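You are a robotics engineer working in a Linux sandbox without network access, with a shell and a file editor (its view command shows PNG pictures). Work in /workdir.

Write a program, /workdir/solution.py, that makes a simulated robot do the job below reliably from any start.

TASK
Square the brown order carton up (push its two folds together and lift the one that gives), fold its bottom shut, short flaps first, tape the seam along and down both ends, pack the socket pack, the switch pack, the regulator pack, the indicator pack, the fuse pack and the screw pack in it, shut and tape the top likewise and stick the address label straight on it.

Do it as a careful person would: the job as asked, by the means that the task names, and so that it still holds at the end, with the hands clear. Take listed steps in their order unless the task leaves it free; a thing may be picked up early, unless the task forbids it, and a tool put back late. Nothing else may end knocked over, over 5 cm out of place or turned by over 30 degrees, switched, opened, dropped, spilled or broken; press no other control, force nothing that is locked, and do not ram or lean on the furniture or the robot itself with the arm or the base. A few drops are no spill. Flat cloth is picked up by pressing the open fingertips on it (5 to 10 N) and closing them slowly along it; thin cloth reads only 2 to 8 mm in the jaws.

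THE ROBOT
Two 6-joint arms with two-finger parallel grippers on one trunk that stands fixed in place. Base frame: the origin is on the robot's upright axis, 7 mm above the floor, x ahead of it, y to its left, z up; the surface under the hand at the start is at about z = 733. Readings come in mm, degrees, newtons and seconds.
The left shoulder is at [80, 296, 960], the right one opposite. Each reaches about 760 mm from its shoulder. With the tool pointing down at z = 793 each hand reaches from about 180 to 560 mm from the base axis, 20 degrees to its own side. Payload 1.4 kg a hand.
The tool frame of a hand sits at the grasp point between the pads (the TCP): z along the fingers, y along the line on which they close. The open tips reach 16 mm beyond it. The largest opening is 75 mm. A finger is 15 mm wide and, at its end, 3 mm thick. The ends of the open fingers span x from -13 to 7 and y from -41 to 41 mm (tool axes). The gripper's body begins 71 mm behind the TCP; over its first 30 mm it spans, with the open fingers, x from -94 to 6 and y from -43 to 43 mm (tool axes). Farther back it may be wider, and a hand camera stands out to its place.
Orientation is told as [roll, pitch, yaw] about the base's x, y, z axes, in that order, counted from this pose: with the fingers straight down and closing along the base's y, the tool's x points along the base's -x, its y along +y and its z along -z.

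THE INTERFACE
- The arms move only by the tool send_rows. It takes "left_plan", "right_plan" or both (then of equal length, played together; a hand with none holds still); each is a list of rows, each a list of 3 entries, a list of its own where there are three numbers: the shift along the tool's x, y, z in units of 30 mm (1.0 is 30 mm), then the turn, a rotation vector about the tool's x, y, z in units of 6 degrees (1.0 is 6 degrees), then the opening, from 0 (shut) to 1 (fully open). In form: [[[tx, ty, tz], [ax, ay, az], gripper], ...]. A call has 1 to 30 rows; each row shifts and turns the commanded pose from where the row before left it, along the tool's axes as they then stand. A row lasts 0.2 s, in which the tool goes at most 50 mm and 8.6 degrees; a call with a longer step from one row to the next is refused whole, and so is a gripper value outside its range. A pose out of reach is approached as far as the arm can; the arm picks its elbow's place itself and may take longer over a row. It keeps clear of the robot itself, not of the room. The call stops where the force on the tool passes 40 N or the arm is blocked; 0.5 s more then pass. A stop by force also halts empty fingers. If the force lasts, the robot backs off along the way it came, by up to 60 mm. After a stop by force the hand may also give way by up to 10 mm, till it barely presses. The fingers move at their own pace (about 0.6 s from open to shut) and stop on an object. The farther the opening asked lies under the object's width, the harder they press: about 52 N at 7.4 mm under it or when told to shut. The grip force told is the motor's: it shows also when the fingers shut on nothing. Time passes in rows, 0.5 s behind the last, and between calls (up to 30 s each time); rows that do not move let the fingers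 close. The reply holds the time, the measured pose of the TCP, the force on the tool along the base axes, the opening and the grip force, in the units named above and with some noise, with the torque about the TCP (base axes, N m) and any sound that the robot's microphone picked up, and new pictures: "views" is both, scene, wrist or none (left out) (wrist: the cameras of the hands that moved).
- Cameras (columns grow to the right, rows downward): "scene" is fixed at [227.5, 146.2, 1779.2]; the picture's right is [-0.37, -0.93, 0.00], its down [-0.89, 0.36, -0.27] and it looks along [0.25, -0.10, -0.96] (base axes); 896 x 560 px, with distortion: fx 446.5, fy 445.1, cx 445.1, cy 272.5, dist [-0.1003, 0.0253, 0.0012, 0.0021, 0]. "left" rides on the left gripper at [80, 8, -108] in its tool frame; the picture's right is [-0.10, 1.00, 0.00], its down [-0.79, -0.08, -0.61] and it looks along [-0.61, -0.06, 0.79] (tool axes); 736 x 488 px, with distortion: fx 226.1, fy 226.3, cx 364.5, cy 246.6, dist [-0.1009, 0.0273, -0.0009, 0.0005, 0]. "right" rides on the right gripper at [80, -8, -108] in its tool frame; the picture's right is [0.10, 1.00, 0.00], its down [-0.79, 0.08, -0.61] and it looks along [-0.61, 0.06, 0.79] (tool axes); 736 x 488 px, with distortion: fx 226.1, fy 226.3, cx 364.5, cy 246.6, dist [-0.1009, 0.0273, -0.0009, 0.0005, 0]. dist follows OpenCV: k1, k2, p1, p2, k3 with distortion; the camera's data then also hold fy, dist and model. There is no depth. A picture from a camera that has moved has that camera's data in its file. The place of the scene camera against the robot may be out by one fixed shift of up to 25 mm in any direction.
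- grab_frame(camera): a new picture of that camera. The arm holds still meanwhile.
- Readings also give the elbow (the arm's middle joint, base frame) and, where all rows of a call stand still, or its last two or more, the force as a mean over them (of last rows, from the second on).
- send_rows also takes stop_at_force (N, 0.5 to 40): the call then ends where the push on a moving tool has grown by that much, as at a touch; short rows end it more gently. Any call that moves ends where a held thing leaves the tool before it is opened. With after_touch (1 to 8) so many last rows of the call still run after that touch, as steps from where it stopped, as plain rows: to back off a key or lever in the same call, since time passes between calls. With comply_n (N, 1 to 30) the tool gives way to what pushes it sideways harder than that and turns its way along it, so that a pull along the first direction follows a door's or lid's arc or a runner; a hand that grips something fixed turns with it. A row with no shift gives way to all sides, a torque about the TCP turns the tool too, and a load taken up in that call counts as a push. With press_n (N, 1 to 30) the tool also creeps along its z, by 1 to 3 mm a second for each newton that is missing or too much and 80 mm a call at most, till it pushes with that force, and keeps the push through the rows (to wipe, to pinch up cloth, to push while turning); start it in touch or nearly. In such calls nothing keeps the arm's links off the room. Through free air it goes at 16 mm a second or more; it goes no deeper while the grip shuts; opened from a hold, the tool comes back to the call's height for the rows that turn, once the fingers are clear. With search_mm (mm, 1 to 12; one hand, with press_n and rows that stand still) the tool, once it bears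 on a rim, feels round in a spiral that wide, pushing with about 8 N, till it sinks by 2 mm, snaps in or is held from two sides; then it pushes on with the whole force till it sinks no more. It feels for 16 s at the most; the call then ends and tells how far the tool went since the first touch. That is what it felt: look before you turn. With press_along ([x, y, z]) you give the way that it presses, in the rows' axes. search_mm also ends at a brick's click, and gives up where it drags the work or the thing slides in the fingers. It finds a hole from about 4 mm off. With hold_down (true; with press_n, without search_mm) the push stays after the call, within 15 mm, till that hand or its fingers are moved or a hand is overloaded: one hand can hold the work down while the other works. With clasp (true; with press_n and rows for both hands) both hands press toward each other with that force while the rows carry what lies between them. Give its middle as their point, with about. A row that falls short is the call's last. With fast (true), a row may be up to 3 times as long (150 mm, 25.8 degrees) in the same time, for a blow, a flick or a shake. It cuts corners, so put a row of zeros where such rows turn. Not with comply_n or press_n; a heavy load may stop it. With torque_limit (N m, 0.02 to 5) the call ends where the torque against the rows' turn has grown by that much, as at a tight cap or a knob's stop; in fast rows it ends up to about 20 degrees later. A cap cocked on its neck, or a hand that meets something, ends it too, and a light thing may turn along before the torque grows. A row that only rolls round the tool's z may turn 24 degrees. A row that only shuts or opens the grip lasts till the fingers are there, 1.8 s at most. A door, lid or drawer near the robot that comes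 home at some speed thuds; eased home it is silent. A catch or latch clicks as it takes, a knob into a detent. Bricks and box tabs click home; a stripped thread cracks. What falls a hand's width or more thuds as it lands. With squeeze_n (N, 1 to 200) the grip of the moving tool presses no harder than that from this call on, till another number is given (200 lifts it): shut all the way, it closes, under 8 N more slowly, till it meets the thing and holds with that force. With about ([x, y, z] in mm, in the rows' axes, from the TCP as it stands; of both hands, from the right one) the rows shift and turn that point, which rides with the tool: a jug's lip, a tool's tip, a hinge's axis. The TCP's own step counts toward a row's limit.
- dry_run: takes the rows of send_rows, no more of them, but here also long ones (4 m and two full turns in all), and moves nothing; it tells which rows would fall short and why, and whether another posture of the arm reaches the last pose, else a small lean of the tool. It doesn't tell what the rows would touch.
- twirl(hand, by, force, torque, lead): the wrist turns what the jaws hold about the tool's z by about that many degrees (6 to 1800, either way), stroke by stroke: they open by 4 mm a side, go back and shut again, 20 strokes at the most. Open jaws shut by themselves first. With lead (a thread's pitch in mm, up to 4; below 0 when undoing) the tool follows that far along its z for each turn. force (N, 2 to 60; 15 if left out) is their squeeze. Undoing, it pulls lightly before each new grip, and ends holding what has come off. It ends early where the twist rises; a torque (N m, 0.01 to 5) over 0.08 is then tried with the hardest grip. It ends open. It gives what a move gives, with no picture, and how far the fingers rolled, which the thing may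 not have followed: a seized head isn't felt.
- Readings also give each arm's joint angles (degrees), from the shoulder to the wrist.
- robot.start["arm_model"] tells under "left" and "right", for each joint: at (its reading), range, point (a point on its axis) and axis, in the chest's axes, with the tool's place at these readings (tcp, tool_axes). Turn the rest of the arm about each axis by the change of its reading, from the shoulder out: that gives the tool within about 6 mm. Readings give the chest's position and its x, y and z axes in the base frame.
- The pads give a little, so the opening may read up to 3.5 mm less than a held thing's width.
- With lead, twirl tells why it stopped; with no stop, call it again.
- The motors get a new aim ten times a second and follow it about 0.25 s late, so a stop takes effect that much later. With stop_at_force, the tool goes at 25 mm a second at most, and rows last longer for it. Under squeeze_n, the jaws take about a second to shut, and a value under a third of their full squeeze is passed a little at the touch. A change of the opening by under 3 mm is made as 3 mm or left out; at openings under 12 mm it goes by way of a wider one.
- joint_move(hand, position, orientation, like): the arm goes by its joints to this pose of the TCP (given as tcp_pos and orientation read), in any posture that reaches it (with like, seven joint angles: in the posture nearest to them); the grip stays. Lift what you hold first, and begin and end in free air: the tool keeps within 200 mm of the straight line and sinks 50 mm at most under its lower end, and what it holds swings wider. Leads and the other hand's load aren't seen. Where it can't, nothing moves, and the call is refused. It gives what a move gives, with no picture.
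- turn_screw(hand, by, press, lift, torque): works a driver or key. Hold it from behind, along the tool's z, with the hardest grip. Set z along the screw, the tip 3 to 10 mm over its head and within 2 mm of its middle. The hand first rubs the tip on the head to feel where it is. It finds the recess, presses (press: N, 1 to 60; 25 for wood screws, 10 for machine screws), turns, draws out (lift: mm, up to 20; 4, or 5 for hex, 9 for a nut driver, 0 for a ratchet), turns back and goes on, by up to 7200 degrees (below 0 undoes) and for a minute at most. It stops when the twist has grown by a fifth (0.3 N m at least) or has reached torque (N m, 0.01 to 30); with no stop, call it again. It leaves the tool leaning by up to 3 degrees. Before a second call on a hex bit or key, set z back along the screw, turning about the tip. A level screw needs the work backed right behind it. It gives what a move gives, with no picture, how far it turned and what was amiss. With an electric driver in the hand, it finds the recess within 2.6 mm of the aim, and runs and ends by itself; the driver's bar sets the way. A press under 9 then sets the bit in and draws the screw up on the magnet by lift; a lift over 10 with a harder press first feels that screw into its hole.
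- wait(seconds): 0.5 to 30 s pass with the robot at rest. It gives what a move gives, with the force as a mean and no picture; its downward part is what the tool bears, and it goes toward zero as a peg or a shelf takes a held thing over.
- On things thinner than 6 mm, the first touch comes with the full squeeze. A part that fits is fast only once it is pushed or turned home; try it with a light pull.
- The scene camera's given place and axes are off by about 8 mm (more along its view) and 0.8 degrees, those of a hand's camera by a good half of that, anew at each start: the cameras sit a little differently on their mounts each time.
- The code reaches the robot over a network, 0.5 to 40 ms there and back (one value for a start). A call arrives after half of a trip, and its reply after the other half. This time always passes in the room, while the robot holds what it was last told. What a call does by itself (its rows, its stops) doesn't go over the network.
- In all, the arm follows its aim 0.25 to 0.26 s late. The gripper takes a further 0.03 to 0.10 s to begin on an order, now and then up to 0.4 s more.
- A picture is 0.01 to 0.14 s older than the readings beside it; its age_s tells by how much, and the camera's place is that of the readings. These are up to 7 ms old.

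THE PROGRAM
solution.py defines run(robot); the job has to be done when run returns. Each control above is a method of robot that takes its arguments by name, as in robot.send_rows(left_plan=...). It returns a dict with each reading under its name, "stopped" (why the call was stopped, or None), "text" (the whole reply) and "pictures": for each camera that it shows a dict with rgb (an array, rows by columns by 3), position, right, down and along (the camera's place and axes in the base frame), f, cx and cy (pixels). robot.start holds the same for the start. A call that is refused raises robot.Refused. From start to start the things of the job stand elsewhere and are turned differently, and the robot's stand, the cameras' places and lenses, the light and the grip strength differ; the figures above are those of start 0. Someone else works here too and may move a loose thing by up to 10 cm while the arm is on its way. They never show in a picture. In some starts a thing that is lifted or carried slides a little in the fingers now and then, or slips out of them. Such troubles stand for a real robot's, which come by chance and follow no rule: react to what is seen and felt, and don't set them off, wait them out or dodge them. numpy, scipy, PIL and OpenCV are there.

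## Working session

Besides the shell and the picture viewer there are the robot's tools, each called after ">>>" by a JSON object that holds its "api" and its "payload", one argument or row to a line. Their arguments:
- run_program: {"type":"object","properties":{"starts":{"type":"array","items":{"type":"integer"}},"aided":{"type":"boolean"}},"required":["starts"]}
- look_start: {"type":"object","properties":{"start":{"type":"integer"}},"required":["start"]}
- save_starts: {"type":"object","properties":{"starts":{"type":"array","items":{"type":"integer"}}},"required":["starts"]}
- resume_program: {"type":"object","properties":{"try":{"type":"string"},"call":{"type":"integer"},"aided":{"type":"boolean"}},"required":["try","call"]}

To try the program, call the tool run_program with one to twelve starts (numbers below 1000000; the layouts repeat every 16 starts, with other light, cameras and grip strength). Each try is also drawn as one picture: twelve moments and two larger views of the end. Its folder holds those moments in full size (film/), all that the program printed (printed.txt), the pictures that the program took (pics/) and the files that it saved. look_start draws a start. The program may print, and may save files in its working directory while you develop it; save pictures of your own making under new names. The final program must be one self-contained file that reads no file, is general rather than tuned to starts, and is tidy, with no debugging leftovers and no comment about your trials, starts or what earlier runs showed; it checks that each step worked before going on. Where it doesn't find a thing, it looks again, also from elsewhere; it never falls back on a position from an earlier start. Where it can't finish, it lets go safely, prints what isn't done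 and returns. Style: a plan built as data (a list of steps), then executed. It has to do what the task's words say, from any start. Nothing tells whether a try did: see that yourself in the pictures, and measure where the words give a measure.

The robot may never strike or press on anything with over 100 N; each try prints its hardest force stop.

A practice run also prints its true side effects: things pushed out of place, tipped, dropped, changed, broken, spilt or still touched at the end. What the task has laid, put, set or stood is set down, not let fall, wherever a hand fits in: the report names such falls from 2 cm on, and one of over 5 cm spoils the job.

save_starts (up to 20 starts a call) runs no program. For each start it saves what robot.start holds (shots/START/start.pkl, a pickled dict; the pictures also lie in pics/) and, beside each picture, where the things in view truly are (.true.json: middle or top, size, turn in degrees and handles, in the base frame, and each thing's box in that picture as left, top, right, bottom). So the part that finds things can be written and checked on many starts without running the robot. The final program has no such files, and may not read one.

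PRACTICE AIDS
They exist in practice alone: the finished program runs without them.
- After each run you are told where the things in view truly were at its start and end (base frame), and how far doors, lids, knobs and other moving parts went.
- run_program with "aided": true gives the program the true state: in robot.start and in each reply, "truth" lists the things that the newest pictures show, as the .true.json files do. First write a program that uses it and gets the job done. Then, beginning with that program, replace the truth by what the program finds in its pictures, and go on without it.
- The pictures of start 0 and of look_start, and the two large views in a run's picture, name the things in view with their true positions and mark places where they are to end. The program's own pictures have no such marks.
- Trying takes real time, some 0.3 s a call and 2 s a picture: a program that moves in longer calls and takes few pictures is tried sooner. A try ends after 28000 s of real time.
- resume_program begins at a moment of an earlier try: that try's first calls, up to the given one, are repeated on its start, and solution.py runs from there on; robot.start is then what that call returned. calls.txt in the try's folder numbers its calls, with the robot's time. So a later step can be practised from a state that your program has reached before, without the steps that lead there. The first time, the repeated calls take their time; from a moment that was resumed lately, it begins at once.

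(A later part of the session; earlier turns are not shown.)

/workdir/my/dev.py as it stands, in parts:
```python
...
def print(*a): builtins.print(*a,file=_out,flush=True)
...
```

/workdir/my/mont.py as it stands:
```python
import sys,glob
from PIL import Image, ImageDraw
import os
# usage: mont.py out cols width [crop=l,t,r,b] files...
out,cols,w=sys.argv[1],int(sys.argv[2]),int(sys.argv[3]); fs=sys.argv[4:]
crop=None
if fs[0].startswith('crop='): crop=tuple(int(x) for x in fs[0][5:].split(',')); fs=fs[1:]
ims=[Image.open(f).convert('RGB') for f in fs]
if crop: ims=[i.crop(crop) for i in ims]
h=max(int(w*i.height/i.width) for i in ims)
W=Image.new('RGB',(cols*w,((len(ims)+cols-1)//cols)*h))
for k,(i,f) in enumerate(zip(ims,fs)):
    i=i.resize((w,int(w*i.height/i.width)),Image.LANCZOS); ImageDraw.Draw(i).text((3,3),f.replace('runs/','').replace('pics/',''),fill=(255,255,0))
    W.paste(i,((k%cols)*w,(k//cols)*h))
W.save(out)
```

>>> {"api": "run_program", "payload": {
  "starts": [8,9,10,11,12,13,14,15],
  "aided": true
}}

```text
start 8: the program ran to its end; ended at 40 s after 15 calls; force stops 0; side effects: none; picture: runs/060_start8/film.png
truly, at the start (base frame, mm): brown order carton middle [393.0, 168.0, 751.0], turned -67.0 degrees; socket pack middle [450.0, 486.0, 771.0], turned -56.0 degrees; brown order carton inside top [349.0, 149.0, 827.0], turned -67.0 degrees; switch pack middle [317.0, 369.0, 771.0], turned -98.0 degrees; regulator pack middle [627.0, 375.0, 770.0], turned -23.0 degrees; indicator pack middle [718.0, 209.0, 763.0], turned 36.0 degrees; fuse pack middle [604.0, 243.0, 765.0], turned -67.0 degrees; screw pack middle [532.0, 324.0, 764.0], turned 2.0 degrees; address label middle [369.0, -438.0, 824.0],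 turned -90.0 degrees; brown order carton back bottom flap middle [368.0, -6.0, 760.0], turned to 0.0 degrees (shut 90.0, open 0.0); brown order carton front bottom flap middle [309.0, 132.0, 751.0], turned to 0.0 degrees (shut 90.0, open 0.0); brown order carton left wall middle [379.0, 200.0, 757.0], turned to 2.0 degrees (shut 90.0, open 0.0); brown order carton left top flap middle [459.0, 235.0, 757.0], turned to 0.0 degrees (shut 90.0, open 0.0); brown order carton back wall middle [452.0, 30.0, 760.0], turned to 178.0 degrees (shut 90.0, open 0.0); brown order carton left bottom flap middle [298.0, 165.0, 757.0], turned to 0.0 degrees (shut 90.0, open 0.0); brown order carton front top flap middle [476.0, 204.0, 751.0], turned to 0.0 degrees (shut 90.0, open 0.0)
truly, at the end (base frame, mm): brown order carton middle [393.0, 168.0, 751.0], turned -67.0 degrees; socket pack middle [450.0, 486.0, 771.0], turned -56.0 degrees; brown order carton inside top [349.0, 149.0, 827.0], turned -67.0 degrees; switch pack middle [317.0, 369.0, 771.0], turned -98.0 degrees; regulator pack middle [627.0, 375.0, 770.0], turned -23.0 degrees; indicator pack middle [718.0, 209.0, 763.0], turned 36.0 degrees; fuse pack middle [604.0, 243.0, 765.0], turned -67.0 degrees; screw pack middle [532.0, 324.0, 764.0], turned 2.0 degrees; address label middle [369.0, -438.0, 824.0], turned -90.0 degrees; label feeder middle [395.0, -439.0, 786.0], turned -90.0 degrees; brown order carton left bottom flap middle [298.0, 165.0, 757.0], turned to 0.0 degrees (shut 90.0, open 0.0); red tape gun middle [416.0, -264.0, 778.0], turned -13.0 degrees; brown order carton left wall middle [379.0, 200.0, 757.0], turned to 2.0 degrees (shut 90.0, open 0.0); brown order carton front bottom flap middle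 [309.0, 132.0, 751.0], turned to 0.0 degrees (shut 90.0, open 0.0); brown order carton left top flap middle [459.0, 235.0, 757.0], turned to 0.0 degrees (shut 90.0, open 0.0)
truly, parts that move: brown order carton back bottom flap turns from 90 (shut) to 0 (open) degrees: 0 at the start, 0 to 0 on the way, 0 at the end; brown order carton front bottom flap turns from 90 (shut) to 0 (open) degrees: 0 at the start, 0 to 0 on the way, 0 at the end; brown order carton left wall turns from 90 (shut) to 0 (open) degrees: 2 at the start, 2 to 2 on the way, 2 at the end; brown order carton left top flap turns from 90 (shut) to 0 (open) degrees: 0 at the start, 0 to 0 on the way, 0 at the end; brown order carton back wall turns from 90 (shut) to 0 (open) degrees: 178 at the start, 178 to 178 on the way, 178 at the end; brown order carton left bottom flap turns from 90 (shut) to 0 (open) degrees: 0 at the start, 0 to 0 on the way, 0 at the end; brown order carton front top flap turns from 90 (shut) to 0 (open) degrees: 0 at the start, 0 to 0 on the way, 0 at the end; brown order carton right bottom flap turns from 90 (shut) to 0 (open) degrees: -0 at the start, -0 to -0 on the way, -0 at the end

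start 9: the program ran to its end; ended at 41 s after 15 calls; force stops 0; side effects: none; picture: runs/060_start9/film.png
truly, at the start (base frame, mm): brown order carton middle [393.0, 2.0, 735.0], turned -93.0 degrees; socket pack middle [305.0, 208.0, 755.0], turned -88.0 degrees; brown order carton inside top [346.0, 5.0, 811.0], turned -93.0 degrees; switch pack middle [317.0, 401.0, 755.0], turned 124.0 degrees; regulator pack middle [598.0, 79.0, 754.0], turned 57.0 degrees; indicator pack middle [490.0, 281.0, 747.0], turned 145.0 degrees; fuse pack middle [420.0, 174.0, 749.0], turned -61.0 degrees; screw pack middle [608.0, 161.0, 748.0], turned -24.0 degrees; address label middle [438.0, -506.0, 808.0], turned -93.0 degrees; brown order carton left bottom flap middle [308.0, 42.0, 741.0], turned to 0.0 degrees (shut 90.0, open 0.0); brown order carton left wall middle [395.0, 37.0, 741.0], turned to 2.0 degrees (shut 90.0, open 0.0); brown order carton back bottom flap middle [293.0, -142.0, 744.0], turned to 0.0 degrees (shut 90.0, open 0.0); brown order carton front bottom flap middle [302.0, 7.0, 735.0], turned to 0.0 degrees (shut 90.0, open 0.0); brown order carton left top flap middle [482.0, 32.0, 741.0], turned to 0.0 degrees (shut 90.0, open 0.0); brown order carton back wall middle [384.0, -148.0, 744.0], turned to 178.0 degrees (shut 90.0, open 0.0); brown order carton front top flap middle [484.0, -3.0, 735.0], turned to 0.0 degrees (shut 90.0, open 0.0)
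truly, at the end (base frame, mm): brown order carton middle [393.0, 2.0, 735.0], turned -93.0 degrees; socket pack middle [305.0, 208.0, 755.0], turned -88.0 degrees; switch pack middle [317.0, 401.0, 755.0], turned 124.0 degrees; regulator pack middle [598.0, 79.0, 754.0], turned 57.0 degrees; indicator pack middle [490.0, 281.0, 747.0], turned 145.0 degrees; fuse pack middle [420.0, 174.0, 749.0], turned -61.0 degrees; screw pack middle [608.0, 161.0, 748.0], turned -24.0 degrees; address label middle [438.0, -506.0, 808.0], turned -93.0 degrees; red tape gun middle [376.0, -352.0, 762.0], turned -3.0 degrees; label feeder middle [464.0, -508.0, 770.0], turned -93.0 degrees
truly, parts that move: brown order carton left bottom flap turns from 90 (shut) to 0 (open) degrees: 0 at the start, 0 to 0 on the way, 0 at the end; brown order carton left wall turns from 90 (shut) to 0 (open) degrees: 2 at the start, 2 to 2 on the way, 2 at the end; brown order carton back bottom flap turns from 90 (shut) to 0 (open) degrees: 0 at the start, 0 to 0 on the way, 0 at the end; brown order carton front bottom flap turns from 90 (shut) to 0 (open) degrees: 0 at the start, 0 to 0 on the way, 0 at the end; brown order carton left top flap turns from 90 (shut) to 0 (open) degrees: 0 at the start, 0 to 0 on the way, 0 at the end; brown order carton back wall turns from 90 (shut) to 0 (open) degrees: 178 at the start, 178 to 178 on the way, 178 at the end; brown order carton front top flap turns from 90 (shut) to 0 (open) degrees: 0 at the start, 0 to 0 on the way, 0 at the end; brown order carton back top flap turns from 90 (shut) to 0 (open) degrees: 0 at the start, 0 to 0 on the way, 0 at the end

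start 10: the program ran to its end; ended at 40 s after 15 calls; force stops 0; side effects: none; picture: runs/060_start10/film.png
truly, at the start (base frame, mm): brown order carton middle [489.0, 69.0, 736.0], turned -88.0 degrees; socket pack middle [602.0, 272.0, 756.0], turned 158.0 degrees; brown order carton inside top [442.0, 67.0, 813.0], turned -88.0 degrees; switch pack middle [410.0, 289.0, 756.0], turned -162.0 degrees; regulator pack middle [705.0, 265.0, 755.0], turned -99.0 degrees; indicator pack middle [496.0, 355.0, 748.0], turned 168.0 degrees; fuse pack middle [696.0, 123.0, 750.0], turned -18.0 degrees; screw pack middle [704.0, 338.0, 749.0], turned 59.0 degrees; address label middle [525.0, -463.0, 810.0], turned -125.0 degrees; brown order carton back bottom flap middle [404.0, -84.0, 745.0], turned to 0.0 degrees (shut 90.0, open 0.0); brown order carton front bottom flap middle [397.0, 65.0, 736.0], turned to 0.0 degrees (shut 90.0, open 0.0); brown order carton right bottom flap middle [409.0, -119.0, 739.0], turned to -0.0 degrees (shut 90.0, open 0.0); brown order carton left bottom flap middle [400.0, 101.0, 743.0], turned to 0.0 degrees (shut 90.0, open 0.0); brown order carton back wall middle [495.0, -81.0, 745.0], turned to 178.0 degrees (shut 90.0, open 0.0); brown order carton left wall middle [487.0, 104.0, 743.0], turned to 2.0 degrees (shut 90.0, open 0.0); brown order carton back top flap middle [586.0, -77.0, 745.0], turned to 0.0 degrees (shut 90.0, open 0.0)
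truly, at the end (base frame, mm): brown order carton middle [489.0, 69.0, 736.0], turned -88.0 degrees; socket pack middle [602.0, 272.0, 756.0], turned 158.0 degrees; brown order carton inside top [442.0, 67.0, 813.0], turned -88.0 degrees; switch pack middle [410.0, 289.0, 756.0], turned -162.0 degrees; regulator pack middle [705.0, 265.0, 755.0], turned -99.0 degrees; indicator pack middle [496.0, 355.0, 748.0], turned 168.0 degrees; fuse pack middle [696.0, 123.0, 750.0], turned -18.0 degrees; screw pack middle [704.0, 338.0, 749.0], turned 59.0 degrees; address label middle [525.0, -463.0, 810.0], turned -125.0 degrees
truly, parts that move: brown order carton back bottom flap turns from 90 (shut) to 0 (open) degrees: 0 at the start, 0 to 0 on the way, 0 at the end; brown order carton front bottom flap turns from 90 (shut) to 0 (open) degrees: 0 at the start, 0 to 0 on the way, 0 at the end; brown order carton right bottom flap turns from 90 (shut) to 0 (open) degrees: -0 at the start, -0 to -0 on the way, -0 at the end; brown order carton left bottom flap turns from 90 (shut) to 0 (open) degrees: 0 at the start, 0 to 0 on the way, 0 at the end; brown order carton back wall turns from 90 (shut) to 0 (open) degrees: 178 at the start, 178 to 178 on the way, 178 at the end; brown order carton left wall turns from 90 (shut) to 0 (open) degrees: 2 at the start, 2 to 2 on the way, 2 at the end; brown order carton back top flap turns from 90 (shut) to 0 (open) degrees: 0 at the start, 0 to 0 on the way, 0 at the end; brown order carton left top flap turns from 90 (shut) to 0 (open) degrees: 0 at the start, 0 to 0 on the way, 0 at the end

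start 11: the program ran to its end; ended at 41 s after 15 calls; force stops 0; side effects: none; picture: runs/060_start11/film.png
truly, at the start (base frame, mm): brown order carton middle [533.0, 242.0, 749.0], turned -89.0 degrees; socket pack middle [505.0, 566.0, 769.0], turned -94.0 degrees; brown order carton inside top [486.0, 242.0, 826.0], turned -89.0 degrees; switch pack middle [381.0, 609.0, 769.0], turned 8.0 degrees; regulator pack middle [670.0, 584.0, 768.0], turned 17.0 degrees; indicator pack middle [366.0, 398.0, 761.0], turned -156.0 degrees; fuse pack middle [399.0, 498.0, 763.0], turned 171.0 degrees; screw pack middle [717.0, 488.0, 762.0], turned -83.0 degrees; address label middle [726.0, -303.0, 823.0], turned -110.0 degrees; brown order carton right bottom flap middle [447.0, 56.0, 752.0], turned to -0.0 degrees (shut 90.0, open 0.0); brown order carton back bottom flap middle [443.0, 91.0, 758.0], turned to 0.0 degrees (shut 90.0, open 0.0); brown order carton back wall middle [534.0, 92.0, 758.0], turned to 178.0 degrees (shut 90.0, open 0.0); brown order carton front bottom flap middle [442.0, 241.0, 749.0], turned to 0.0 degrees (shut 90.0, open 0.0); brown order carton left bottom flap middle [445.0, 277.0, 756.0], turned to 0.0 degrees (shut 90.0, open 0.0); brown order carton back top flap middle [626.0, 93.0, 758.0], turned to 0.0 degrees (shut 90.0, open 0.0); red tape gun middle [611.0, -114.0, 776.0], turned 19.0 degrees
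truly, at the end (base frame, mm): brown order carton middle [533.0, 242.0, 749.0], turned -89.0 degrees; socket pack middle [505.0, 566.0, 769.0], turned -94.0 degrees; brown order carton inside top [486.0, 242.0, 826.0], turned -89.0 degrees; switch pack middle [381.0, 609.0, 769.0], turned 8.0 degrees; regulator pack middle [670.0, 584.0, 768.0], turned 17.0 degrees; indicator pack middle [366.0, 398.0, 761.0], turned -156.0 degrees; fuse pack middle [399.0, 498.0, 763.0], turned 171.0 degrees; screw pack middle [717.0, 488.0, 762.0], turned -83.0 degrees; address label middle [726.0, -303.0, 823.0], turned -110.0 degrees; brown order carton left bottom flap middle [445.0, 277.0, 756.0], turned to 0.0 degrees (shut 90.0, open 0.0); brown order carton front bottom flap middle [442.0, 241.0, 749.0], turned to 0.0 degrees (shut 90.0, open 0.0)
truly, parts that move: brown order carton right bottom flap turns from 90 (shut) to 0 (open) degrees: -0 at the start, -0 to -0 on the way, -0 at the end; brown order carton back bottom flap turns from 90 (shut) to 0 (open) degrees: 0 at the start, 0 to 0 on the way, 0 at the end; brown order carton back wall turns from 90 (shut) to 0 (open) degrees: 178 at the start, 178 to 178 on the way, 178 at the end; brown order carton front bottom flap turns from 90 (shut) to 0 (open) degrees: 0 at the start, 0 to 0 on the way, 0 at the end; brown order carton left bottom flap turns from 90 (shut) to 0 (open) degrees: 0 at the start, 0 to 0 on the way, 0 at the end; brown order carton back top flap turns from 90 (shut) to 0 (open) degrees: 0 at the start, 0 to 0 on the way, 0 at the end; brown order carton left wall turns from 90 (shut) to 0 (open) degrees: 2 at the start, 2 to 2 on the way, 2 at the end; brown order carton right wall turns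 from 90 (shut) to 0 (open) degrees: 2 at the start, 2 to 2 on the way, 2 at the end

start 12: the program ran to its end; ended at 41 s after 15 calls; force stops 0; side effects: none; picture: runs/060_start12/film.png
truly, at the start (base frame, mm): brown order carton middle [356.0, 48.0, 746.0], turned -82.0 degrees; socket pack middle [352.0, 236.0, 766.0], turned 82.0 degrees; brown order carton inside top [310.0, 41.0, 823.0], turned -82.0 degrees; switch pack middle [345.0, 477.0, 766.0], turned -52.0 degrees; regulator pack middle [481.0, 269.0, 765.0], turned -144.0 degrees; indicator pack middle [505.0, 407.0, 758.0], turned 131.0 degrees; fuse pack middle [632.0, 131.0, 760.0], turned -121.0 degrees; screw pack middle [595.0, 282.0, 759.0], turned 53.0 degrees; address label middle [628.0, -435.0, 819.0], turned -87.0 degrees; brown order carton front bottom flap middle [266.0, 35.0, 746.0], turned to 0.0 degrees (shut 90.0, open 0.0); brown order carton left bottom flap middle [265.0, 71.0, 753.0], turned to 0.0 degrees (shut 90.0, open 0.0); brown order carton back bottom flap middle [286.0, -113.0, 755.0], turned to 0.0 degrees (shut 90.0, open 0.0); brown order carton left wall middle [352.0, 83.0, 753.0], turned to 2.0 degrees (shut 90.0, open 0.0); brown order carton back wall middle [377.0, -101.0, 755.0], turned to 178.0 degrees (shut 90.0, open 0.0); brown order carton front top flap middle [447.0, 60.0, 746.0], turned to 0.0 degrees (shut 90.0, open 0.0); brown order carton left top flap middle [438.0, 95.0, 753.0], turned to 0.0 degrees (shut 90.0, open 0.0)
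truly, at the end (base frame, mm): brown order carton middle [356.0, 48.0, 746.0], turned -82.0 degrees; socket pack middle [352.0, 236.0, 766.0], turned 82.0 degrees; brown order carton inside top [310.0, 41.0, 823.0], turned -82.0 degrees; switch pack middle [345.0, 477.0, 766.0], turned -52.0 degrees; regulator pack middle [481.0, 269.0, 765.0], turned -144.0 degrees; indicator pack middle [505.0, 407.0, 758.0], turned 131.0 degrees; fuse pack middle [632.0, 131.0, 760.0], turned -121.0 degrees; screw pack middle [595.0, 282.0, 759.0], turned 53.0 degrees; address label middle [628.0, -435.0, 819.0], turned -87.0 degrees
truly, parts that move: brown order carton front bottom flap turns from 90 (shut) to 0 (open) degrees: 0 at the start, 0 to 0 on the way, 0 at the end; brown order carton left bottom flap turns from 90 (shut) to 0 (open) degrees: 0 at the start, 0 to 0 on the way, 0 at the end; brown order carton back bottom flap turns from 90 (shut) to 0 (open) degrees: 0 at the start, 0 to 0 on the way, 0 at the end; brown order carton left wall turns from 90 (shut) to 0 (open) degrees: 2 at the start, 2 to 2 on the way, 2 at the end; brown order carton back wall turns from 90 (shut) to 0 (open) degrees: 178 at the start, 178 to 178 on the way, 178 at the end; brown order carton front top flap turns from 90 (shut) to 0 (open) degrees: 0 at the start, 0 to 0 on the way, 0 at the end; brown order carton left top flap turns from 90 (shut) to 0 (open) degrees: 0 at the start, 0 to 0 on the way, 0 at the end; brown order carton back top flap turns from 90 (shut) to 0 (open) degrees: 0 at the start, 0 to 0 on the way, 0 at the end

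start 13: the program ran to its end; ended at 41 s after 15 calls; force stops 0; side effects: none; picture: runs/060_start13/film.png
truly, at the start (base frame, mm): brown order carton middle [488.0, 120.0, 746.0], turned -68.0 degrees; socket pack middle [436.0, 344.0, 766.0], turned -138.0 degrees; brown order carton inside top [445.0, 102.0, 823.0], turned -68.0 degrees; switch pack middle [364.0, 438.0, 766.0], turned -46.0 degrees; regulator pack middle [443.0, 534.0, 765.0], turned 169.0 degrees; indicator pack middle [466.0, 441.0, 758.0], turned -59.0 degrees; fuse pack middle [709.0, 97.0, 760.0], turned 106.0 degrees; screw pack middle [559.0, 454.0, 759.0], turned 176.0 degrees; address label middle [536.0, -347.0, 819.0], turned -81.0 degrees; brown order carton front bottom flap middle [404.0, 86.0, 746.0], turned to 0.0 degrees (shut 90.0, open 0.0); brown order carton left bottom flap middle [394.0, 120.0, 752.0], turned to 0.0 degrees (shut 90.0, open 0.0); brown order carton back bottom flap middle [459.0, -53.0, 755.0], turned to 0.0 degrees (shut 90.0, open 0.0); brown order carton left wall middle [475.0, 152.0, 752.0], turned to 2.0 degrees (shut 90.0, open 0.0); brown order carton back wall middle [544.0, -20.0, 755.0], turned to 178.0 degrees (shut 90.0, open 0.0); red tape gun middle [555.0, -188.0, 773.0], turned 2.0 degrees; brown order carton left top flap middle [557.0, 185.0, 752.0], turned to 0.0 degrees (shut 90.0, open 0.0)
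truly, at the end (base frame, mm): brown order carton middle [488.0, 120.0, 746.0], turned -68.0 degrees; socket pack middle [436.0, 344.0, 766.0], turned -138.0 degrees; brown order carton inside top [445.0, 102.0, 823.0], turned -68.0 degrees; switch pack middle [364.0, 438.0, 766.0], turned -46.0 degrees; regulator pack middle [443.0, 534.0, 765.0], turned 169.0 degrees; indicator pack middle [466.0, 441.0, 758.0], turned -59.0 degrees; fuse pack middle [709.0, 97.0, 760.0], turned 106.0 degrees; screw pack middle [559.0, 454.0, 759.0], turned 176.0 degrees; address label middle [536.0, -347.0, 819.0], turned -81.0 degrees
truly, parts that move: brown order carton front bottom flap turns from 90 (shut) to 0 (open) degrees: 0 at the start, 0 to 0 on the way, 0 at the end; brown order carton left bottom flap turns from 90 (shut) to 0 (open) degrees: 0 at the start, 0 to 0 on the way, 0 at the end; brown order carton back bottom flap turns from 90 (shut) to 0 (open) degrees: 0 at the start, 0 to 0 on the way, 0 at the end; brown order carton left wall turns from 90 (shut) to 0 (open) degrees: 2 at the start, 2 to 2 on the way, 2 at the end; brown order carton back wall turns from 90 (shut) to 0 (open) degrees: 178 at the start, 178 to 178 on the way, 178 at the end; brown order carton left top flap turns from 90 (shut) to 0 (open) degrees: 0 at the start, 0 to 0 on the way, 0 at the end; brown order carton front top flap turns from 90 (shut) to 0 (open) degrees: 0 at the start, 0 to 0 on the way, 0 at the end; brown order carton right bottom flap turns from 90 (shut) to 0 (open) degrees: -0 at the start, -0 to -0 on the way, -0 at the end

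start 14: the program ran to its end; ended at 40 s after 15 calls; force stops 0; side effects: none; picture: runs/060_start14/film.png
truly, at the start (base frame, mm): brown order carton middle [449.0, 106.0, 746.0], turned -86.0 degrees; socket pack middle [414.0, 280.0, 766.0], turned -98.0 degrees; brown order carton inside top [402.0, 102.0, 822.0], turned -86.0 degrees; switch pack middle [490.0, 369.0, 766.0], turned -117.0 degrees; regulator pack middle [628.0, 290.0, 765.0], turned -155.0 degrees; indicator pack middle [432.0, 571.0, 758.0], turned -173.0 degrees; fuse pack middle [601.0, 383.0, 760.0], turned -119.0 degrees; screw pack middle [749.0, 438.0, 759.0], turned 49.0 degrees; address label middle [509.0, -388.0, 819.0], turned -107.0 degrees; brown order carton back bottom flap middle [369.0, -50.0, 755.0], turned to 0.0 degrees (shut 90.0, open 0.0); brown order carton front bottom flap middle [358.0, 99.0, 746.0], turned to 0.0 degrees (shut 90.0, open 0.0); brown order carton left bottom flap middle [359.0, 134.0, 752.0], turned to 0.0 degrees (shut 90.0, open 0.0); brown order carton back wall middle [460.0, -44.0, 755.0], turned to 178.0 degrees (shut 90.0, open 0.0); brown order carton left wall middle [447.0, 141.0, 752.0], turned to 2.0 degrees (shut 90.0, open 0.0); brown order carton back top flap middle [551.0, -37.0, 755.0], turned to 0.0 degrees (shut 90.0, open 0.0); brown order carton front top flap middle [540.0, 113.0, 746.0], turned to 0.0 degrees (shut 90.0, open 0.0)
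truly, at the end (base frame, mm): brown order carton middle [449.0, 106.0, 746.0], turned -86.0 degrees; socket pack middle [414.0, 280.0, 766.0], turned -98.0 degrees; brown order carton inside top [402.0, 102.0, 822.0], turned -86.0 degrees; switch pack middle [490.0, 369.0, 766.0], turned -117.0 degrees; regulator pack middle [628.0, 290.0, 765.0], turned -155.0 degrees; indicator pack middle [432.0, 571.0, 758.0], turned -173.0 degrees; fuse pack middle [601.0, 383.0, 760.0], turned -119.0 degrees; screw pack middle [749.0, 438.0, 759.0], turned 49.0 degrees; address label middle [509.0, -388.0, 819.0], turned -107.0 degrees; label feeder middle [534.0, -395.0, 781.0], turned -107.0 degrees
truly, parts that move: brown order carton back bottom flap turns from 90 (shut) to 0 (open) degrees: 0 at the start, 0 to 0 on the way, 0 at the end; brown order carton front bottom flap turns from 90 (shut) to 0 (open) degrees: 0 at the start, 0 to 0 on the way, 0 at the end; brown order carton left bottom flap turns from 90 (shut) to 0 (open) degrees: 0 at the start, 0 to 0 on the way, 0 at the end; brown order carton back wall turns from 90 (shut) to 0 (open) degrees: 178 at the start, 178 to 178 on the way, 178 at the end; brown order carton left wall turns from 90 (shut) to 0 (open) degrees: 2 at the start, 2 to 2 on the way, 2 at the end; brown order carton back top flap turns from 90 (shut) to 0 (open) degrees: 0 at the start, 0 to 0 on the way, 0 at the end; brown order carton front top flap turns from 90 (shut) to 0 (open) degrees: 0 at the start, 0 to 0 on the way, 0 at the end; brown order carton right bottom flap turns from 90 (shut) to 0 (open) degrees: -0 at the start, -0 to -0 on the way, -0 at the end

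start 15: the program ran to its end; ended at 41 s after 15 calls; force stops 0; side effects: none; picture: runs/060_start15/film.png
truly, at the start (base frame, mm): brown order carton middle [382.0, 189.0, 744.0], turned -46.0 degrees; socket pack middle [372.0, 440.0, 764.0], turned -16.0 degrees; brown order carton inside top [348.0, 156.0, 821.0], turned -46.0 degrees; switch pack middle [262.0, 466.0, 764.0], turned 74.0 degrees; regulator pack middle [414.0, 578.0, 763.0], turned -13.0 degrees; indicator pack middle [479.0, 477.0, 756.0], turned 143.0 degrees; fuse pack middle [529.0, 336.0, 758.0], turned 17.0 degrees; screw pack middle [584.0, 464.0, 757.0], turned 50.0 degrees; address label middle [469.0, -323.0, 817.0], turned -95.0 degrees; brown order carton front bottom flap middle [317.0, 125.0, 744.0], turned to 0.0 degrees (shut 90.0, open 0.0); brown order carton left bottom flap middle [295.0, 153.0, 750.0], turned to 0.0 degrees (shut 90.0, open 0.0); brown order carton back bottom flap middle [421.0, 18.0, 753.0], turned to 0.0 degrees (shut 90.0, open 0.0); brown order carton left wall middle [357.0, 214.0, 750.0], turned to 2.0 degrees (shut 90.0, open 0.0); brown order carton back wall middle [487.0, 82.0, 753.0], turned to 178.0 degrees (shut 90.0, open 0.0); brown order carton left top flap middle [420.0, 275.0, 750.0], turned to 0.0 degrees (shut 90.0, open 0.0); brown order carton front top flap middle [447.0, 253.0, 744.0], turned to 0.0 degrees (shut 90.0, open 0.0)
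truly, at the end (base frame, mm): brown order carton middle [382.0, 189.0, 744.0], turned -46.0 degrees; socket pack middle [372.0, 440.0, 764.0], turned -16.0 degrees; brown order carton inside top [348.0, 156.0, 821.0], turned -46.0 degrees; switch pack middle [262.0, 466.0, 764.0], turned 74.0 degrees; regulator pack middle [414.0, 578.0, 763.0], turned -13.0 degrees; indicator pack middle [479.0, 477.0, 756.0], turned 143.0 degrees; fuse pack middle [529.0, 336.0, 758.0], turned 17.0 degrees; screw pack middle [584.0, 464.0, 757.0], turned 50.0 degrees; address label middle [469.0, -323.0, 817.0], turned -95.0 degrees; brown order carton left wall middle [357.0, 214.0, 750.0], turned to 2.0 degrees (shut 90.0, open 0.0); brown order carton left top flap middle [420.0, 275.0, 750.0], turned to 0.0 degrees (shut 90.0, open 0.0); brown order carton left bottom flap middle [295.0, 153.0, 750.0], turned to 0.0 degrees (shut 90.0, open 0.0); label feeder middle [495.0, -325.0, 780.0], turned -95.0 degrees; brown order carton front top flap middle [447.0, 253.0, 744.0], turned to 0.0 degrees (shut 90.0, open 0.0); brown order carton front bottom flap middle [317.0, 125.0, 744.0], turned to 0.0 degrees (shut 90.0, open 0.0)
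truly, parts that move: brown order carton front bottom flap turns from 90 (shut) to 0 (open) degrees: 0 at the start, 0 to 0 on the way, 0 at the end; brown order carton left bottom flap turns from 90 (shut) to 0 (open) degrees: 0 at the start, 0 to 0 on the way, 0 at the end; brown order carton back bottom flap turns from 90 (shut) to 0 (open) degrees: 0 at the start, 0 to 0 on the way, 0 at the end; brown order carton left wall turns from 90 (shut) to 0 (open) degrees: 2 at the start, 2 to 2 on the way, 2 at the end; brown order carton back wall turns from 90 (shut) to 0 (open) degrees: 178 at the start, 178 to 178 on the way, 178 at the end; brown order carton left top flap turns from 90 (shut) to 0 (open) degrees: 0 at the start, 0 to 0 on the way, 0 at the end; brown order carton front top flap turns from 90 (shut) to 0 (open) degrees: 0 at the start, 0 to 0 on the way, 0 at the end; brown order carton right bottom flap turns from 90 (shut) to 0 (open) degrees: -0 at the start, -0 to -0 on the way, -0 at the end
```

```bash
cd /workdir/my; python3 mont.py m.png 5 400 $(ls ../runs/059_start3/pics/*.png | grep -v /000_ | grep -v scene | sort -t_ -k3 | head -25)
```

```text
(no output)
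```

View /workdir/my/m.png

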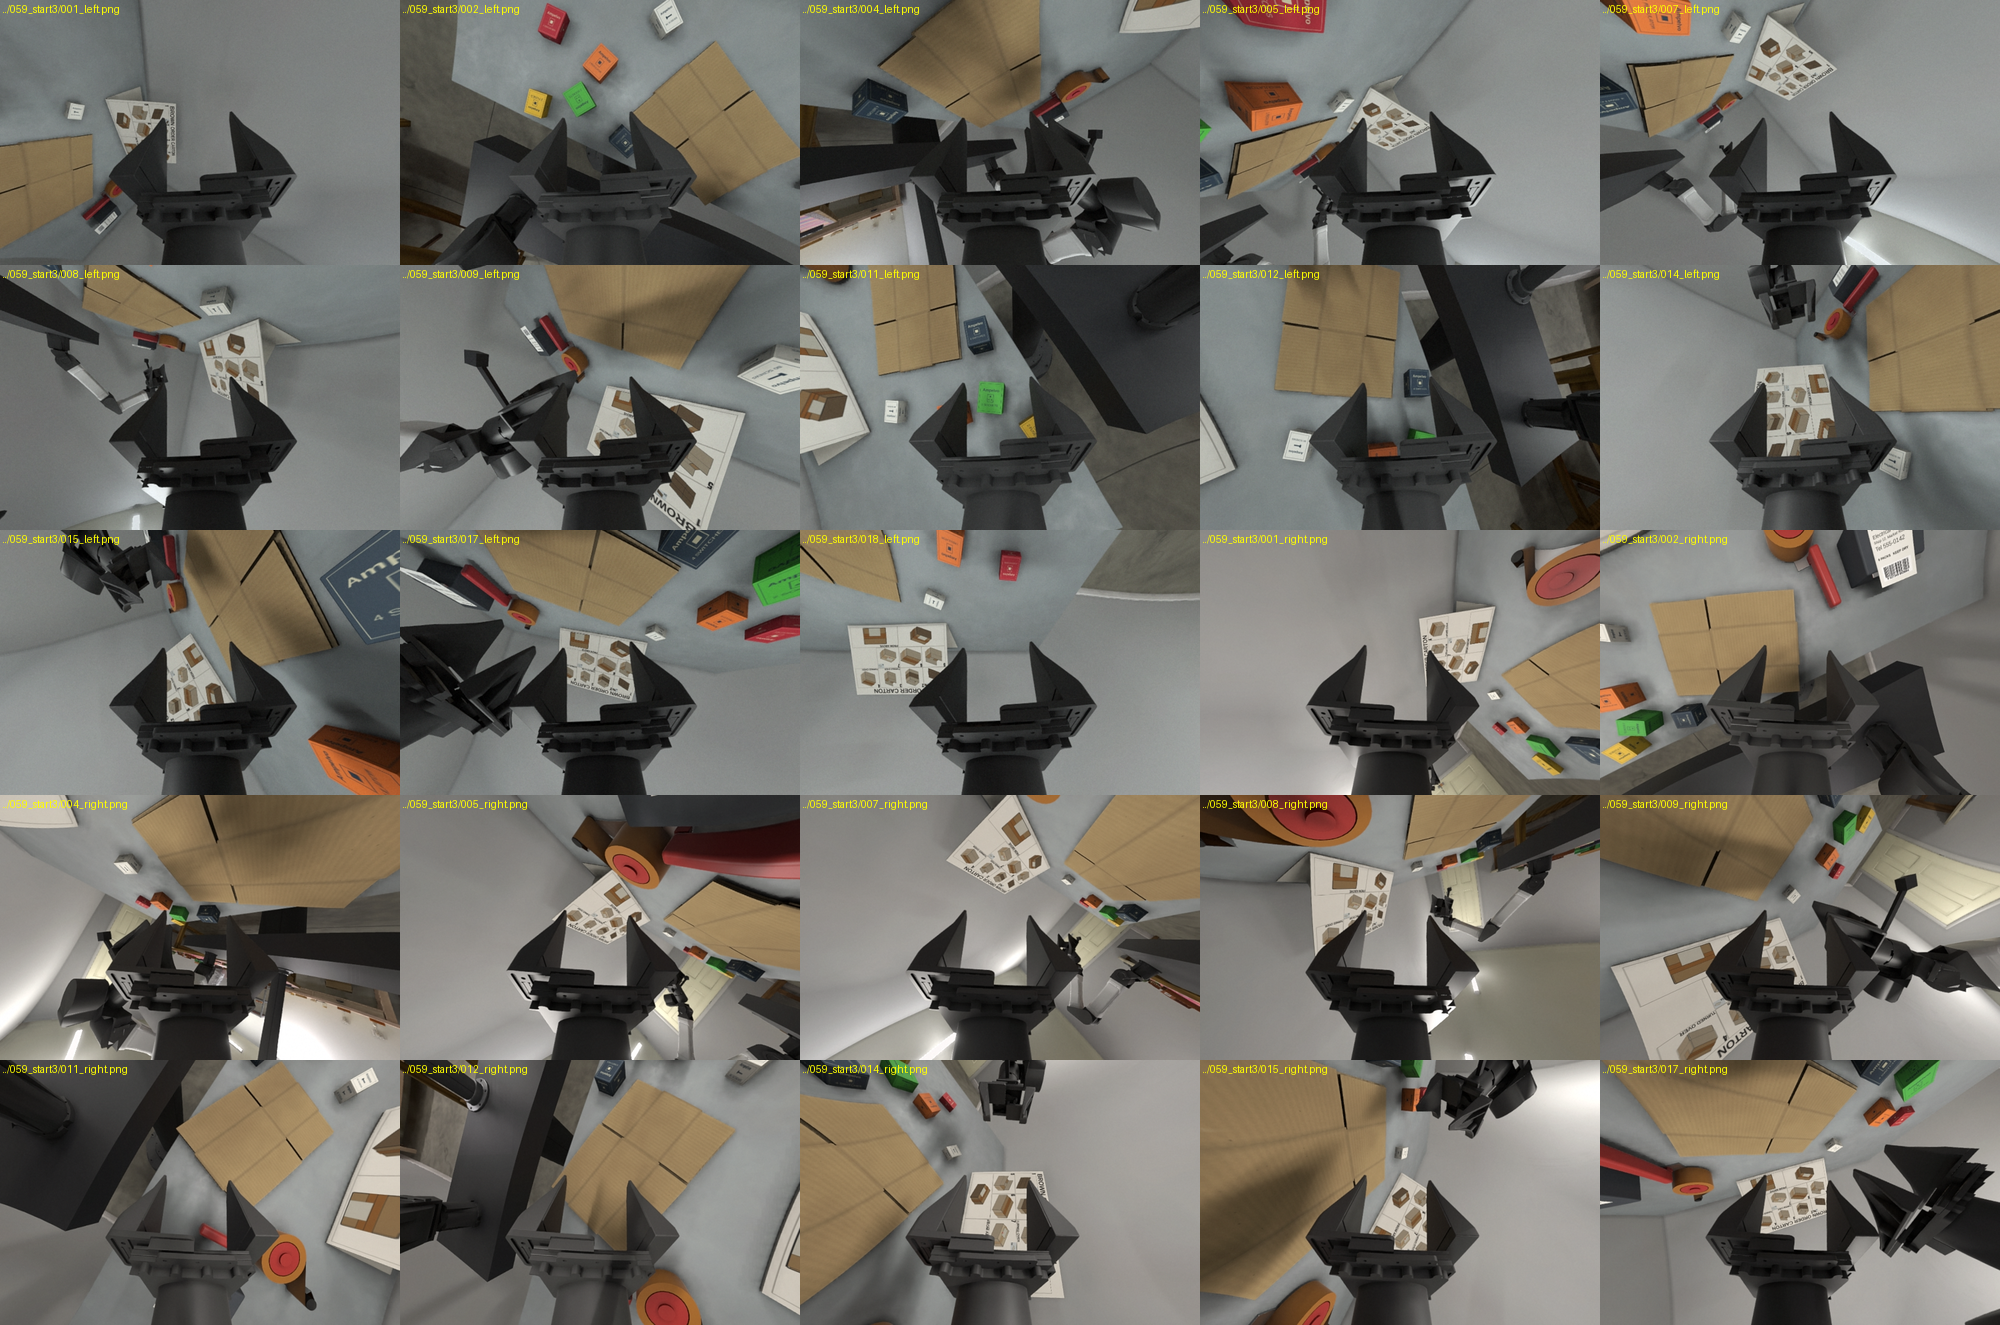

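```bash
cd /workdir/my; cat > an20.py <<'E'
import pickle,glob,numpy as np
np.set_printoptions(precision=2,suppress=True,linewidth=200)
for s in (3,4,7,11):
    L=pickle.load(open(glob.glob(f'../runs/0[56][90]_start{s}/log.pkl')[-1],'rb'))
    for h in('left','right'):
        P=[e['r']['pictures'][h] for e in L if h in e['r'].get('pictures',{})]
        g=np.array([p['rgb'][430:480,330:420].reshape(-1,3).mean(0) for p in P])
        print(s,h,'mean',np.array([p['rgb'].mean() for p in P]).round(),'\n   r/g',g[:,0]/g[:,1],'\n   b/g',g[:,2]/g[:,1])
print({k:v for k,v in P[0].items() if k!='rgb'})
T={t['name']:t for e in L for t in e['r'].get('truth',[])}
for k in T:
    if 'flap' not in k or 'left' in k or 'front' in k: print({a:b for a,b in T[k].items() if a!='box'})
E
python3 an20.py
```

```text
3 left mean [105.  89.  88. 117. 120. 105. 105.  88.  84. 114.  97.  94. 122.] 
   r/g [0.98 0.97 0.99 0.97 0.97 1.   1.01 0.98 0.98 0.98 0.97 1.   1.01] 
   b/g [0.98 0.99 0.95 0.97 0.97 0.98 0.98 1.   0.99 0.99 0.99 1.   0.99]
3 right mean [128. 101. 107. 109. 125. 107. 111.  97.  99. 122. 116. 107. 113.] 
   r/g [1.04 1.03 1.07 1.03 1.03 1.04 1.05 1.03 1.03 1.02 1.03 1.04 1.05] 
   b/g [0.97 0.96 0.96 0.97 0.98 0.98 0.97 0.97 0.96 0.97 0.97 0.98 0.97]
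4 left mean [156. 129. 124. 156. 147. 159. 140. 124. 115. 138. 146. 138. 156.] 
   r/g [1.1  1.1  1.18 1.08 1.08 1.13 1.14 1.1  1.1  1.12 1.12 1.1  1.11] 
   b/g [0.98 0.98 0.9  0.92 0.94 0.95 0.94 0.99 0.98 0.98 0.96 0.96 0.96]
4 right mean [125.  99. 109. 115. 129. 119. 117.  94.  97. 130. 105. 106. 134.] 
   r/g [1.08 1.1  1.08 1.07 1.06 1.07 1.09 1.1  1.1  1.1  1.1  1.1  1.1 ] 
   b/g [0.9  0.93 0.92 0.89 0.92 0.92 0.93 0.94 0.93 0.93 0.93 0.9  0.9 ]
7 left mean [102.  91.  73.  98. 108. 104.  97.  84.  79.  92.  85. 102.  97.] 
   r/g [1.09 1.1  1.1  1.09 1.07 1.07 1.08 1.1  1.1  1.1  1.12 1.08 1.09] 
   b/g [0.99 0.99 0.95 0.99 0.99 0.99 1.   1.   0.99 1.   1.01 1.04 1.02]
7 right mean [ 93.  93.  91. 103. 106.  93.  90.  81.  91. 104. 100.  96. 117.] 
   r/g [1.14 1.14 1.12 1.12 1.11 1.12 1.13 1.13 1.13 1.14 1.13 1.15 1.15] 
   b/g [0.96 0.97 0.97 0.97 0.98 0.99 1.   0.98 0.98 0.98 0.99 1.   0.97]
11 left mean [116.  82.  84. 114. 127. 113.  96.  84.  90. 100.  92.  88. 117.] 
   r/g [1.02 1.01 1.04 1.03 1.02 1.05 1.03 1.01 1.01 1.01 1.02 1.03 1.03] 
   b/g [0.98 0.99 0.94 0.94 0.95 0.94 0.97 0.99 0.98 0.98 0.97 0.95 0.96]
11 right mean [104.  79. 106. 102. 112. 108. 108.  78.  83. 117. 104.  92. 108.] 
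   r/g [1.05 1.04 1.04 1.04 1.05 1.03 1.04 1.02 1.02 1.03 1.03 1.06 1.06] 
   b/g [0.89 0.91 0.91 0.9  0.89 0.92 0.91 0.91 0.9  0.91 0.91 0.9  0.89]
{'position': array([ 421.4, -422.5, 1289.5]), 'right': array([-0.43,  0.14, -0.89]), 'down': array([-0.51,  0.78,  0.37]), 'along': array([ 0.75,  0.61, -0.26]), 'f': 226.1, 'cx': 364.5, 'cy': 246.6, 'fy': 226.3, 'dist': array([-0.1 ,  0.03, -0.  ,  0.  ,  0.  ]), 'model': 'radial', 'age_s': 0.038}
{'name': 'brown order carton', 'centre': [533.0, 242.0, 749.0], 'size': [220.0, 106.0, 4.0], 'yaw': -89.0, 'tilt': 0, 'foot_top_z': [747.0, 751.0]}
{'name': 'socket pack', 'centre': [505.0, 566.0, 769.0], 'size': [50.0, 62.0, 44.0], 'yaw': -94.0, 'tilt': 0, 'foot_top_z': [747.0, 791.0]}
{'name': 'brown order carton inside', 'top': [486.0, 242.0, 826.0], 'size': [208.0, 138.0], 'yaw': -89.0}
{'name': 'switch pack', 'centre': [381.0, 609.0, 769.0], 'size': [50.0, 62.0, 44.0], 'yaw': 8.0, 'tilt': 0, 'foot_top_z': [747.0, 791.0]}
{'name': 'regulator pack', 'centre': [670.0, 584.0, 768.0], 'size': [50.0, 60.0, 42.0], 'yaw': 17.0, 'tilt': 0, 'foot_top_z': [747.0, 789.0]}
{'name': 'indicator pack', 'centre': [366.0, 398.0, 761.0], 'size': [48.0, 60.0, 28.0], 'yaw': -156.0, 'tilt': 0, 'foot_top_z': [747.0, 775.0]}
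{'name': 'fuse pack', 'centre': [399.0, 498.0, 763.0], 'size': [48.0, 60.0, 32.0], 'yaw': 171.0, 'tilt': 0, 'foot_top_z': [747.0, 779.0]}
{'name': 'screw pack', 'centre': [717.0, 488.0, 762.0], 'size': [40.0, 55.0, 30.0], 'yaw': -83.0, 'tilt': 0, 'foot_top_z': [747.0, 777.0]}
{'name': 'address label', 'centre': [726.0, -303.0, 823.0], 'size': [76.0, 114.0, 0.0], 'yaw': -110.0, 'tilt': 0, 'foot_top_z': [822.0, 823.0]}
{'name': 'brown order carton front bottom flap', 'centre': [442.0, 241.0, 749.0], 'handles': [[412.0, 277.0, 749.0]], 'moves': 'turns', 'axis': [-0.01, 1.0, 0.0], 'pivot': [480.0, 242.0, 749.0], 'now': 0.0, 'shut_open': [90.0, 0.0]}
{'name': 'brown order carton left bottom flap', 'centre': [445.0, 277.0, 756.0], 'handles': [[416.0, 252.0, 756.0]], 'moves': 'turns', 'axis': [0.01, -1.0, 0.03], 'pivot': [484.0, 277.0, 756.0], 'now': 0.0, 'shut_open': [90.0, 0.0]}
{'name': 'brown order carton left wall', 'centre': [533.0, 277.0, 756.0], 'moves': 'turns', 'axis': [-1.0, -0.01, 0.0], 'pivot': [533.0, 202.0, 757.0], 'now': 2.0, 'shut_open': [90.0, 0.0]}
{'name': 'brown order carton back wall', 'centre': [534.0, 92.0, 758.0], 'moves': 'turns', 'axis': [-1.0, -0.01, 0.0], 'pivot': [535.0, -18.0, 756.0], 'now': 178.0, 'shut_open': [90.0, 0.0]}
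{'name': 'brown order carton right wall', 'centre': [535.0, 57.0, 752.0], 'moves': 'turns', 'axis': [-1.0, -0.01, 0.0], 'pivot': [534.0, 132.0, 751.0], 'now': 2.0, 'shut_open': [90.0, 0.0]}
{'name': 'red tape gun', 'centre': [611.0, -114.0, 776.0], 'size': [307.0, 125.0, 58.0], 'yaw': 19.0, 'tilt': 0, 'foot_top_z': [747.0, 805.0], 'handles': [[528.0, -161.0, 776.0]]}
{'name': 'brown order carton left top flap', 'centre': [620.0, 278.0, 756.0], 'handles': [[650.0, 278.0, 756.0]], 'moves': 'turns', 'axis': [-0.01, 1.0, -0.03], 'pivot': [582.0, 278.0, 756.0], 'now': 0.0, 'shut_open': [90.0, 0.0]}
{'name': 'brown order carton front top flap', 'centre': [624.0, 243.0, 749.0], 'handles': [[654.0, 243.0, 749.0]], 'moves': 'turns', 'axis': [0.01, -1.0, 0.0], 'pivot': [586.0, 243.0, 749.0], 'now': 0.0, 'shut_open': [90.0, 0.0]}
{'name': 'label feeder', 'centre': [750.0, -312.0, 785.0], 'size': [120.0, 118.0, 75.0], 'yaw': -110.0, 'tilt': 0, 'foot_top_z': [747.0, 822.0]}
```

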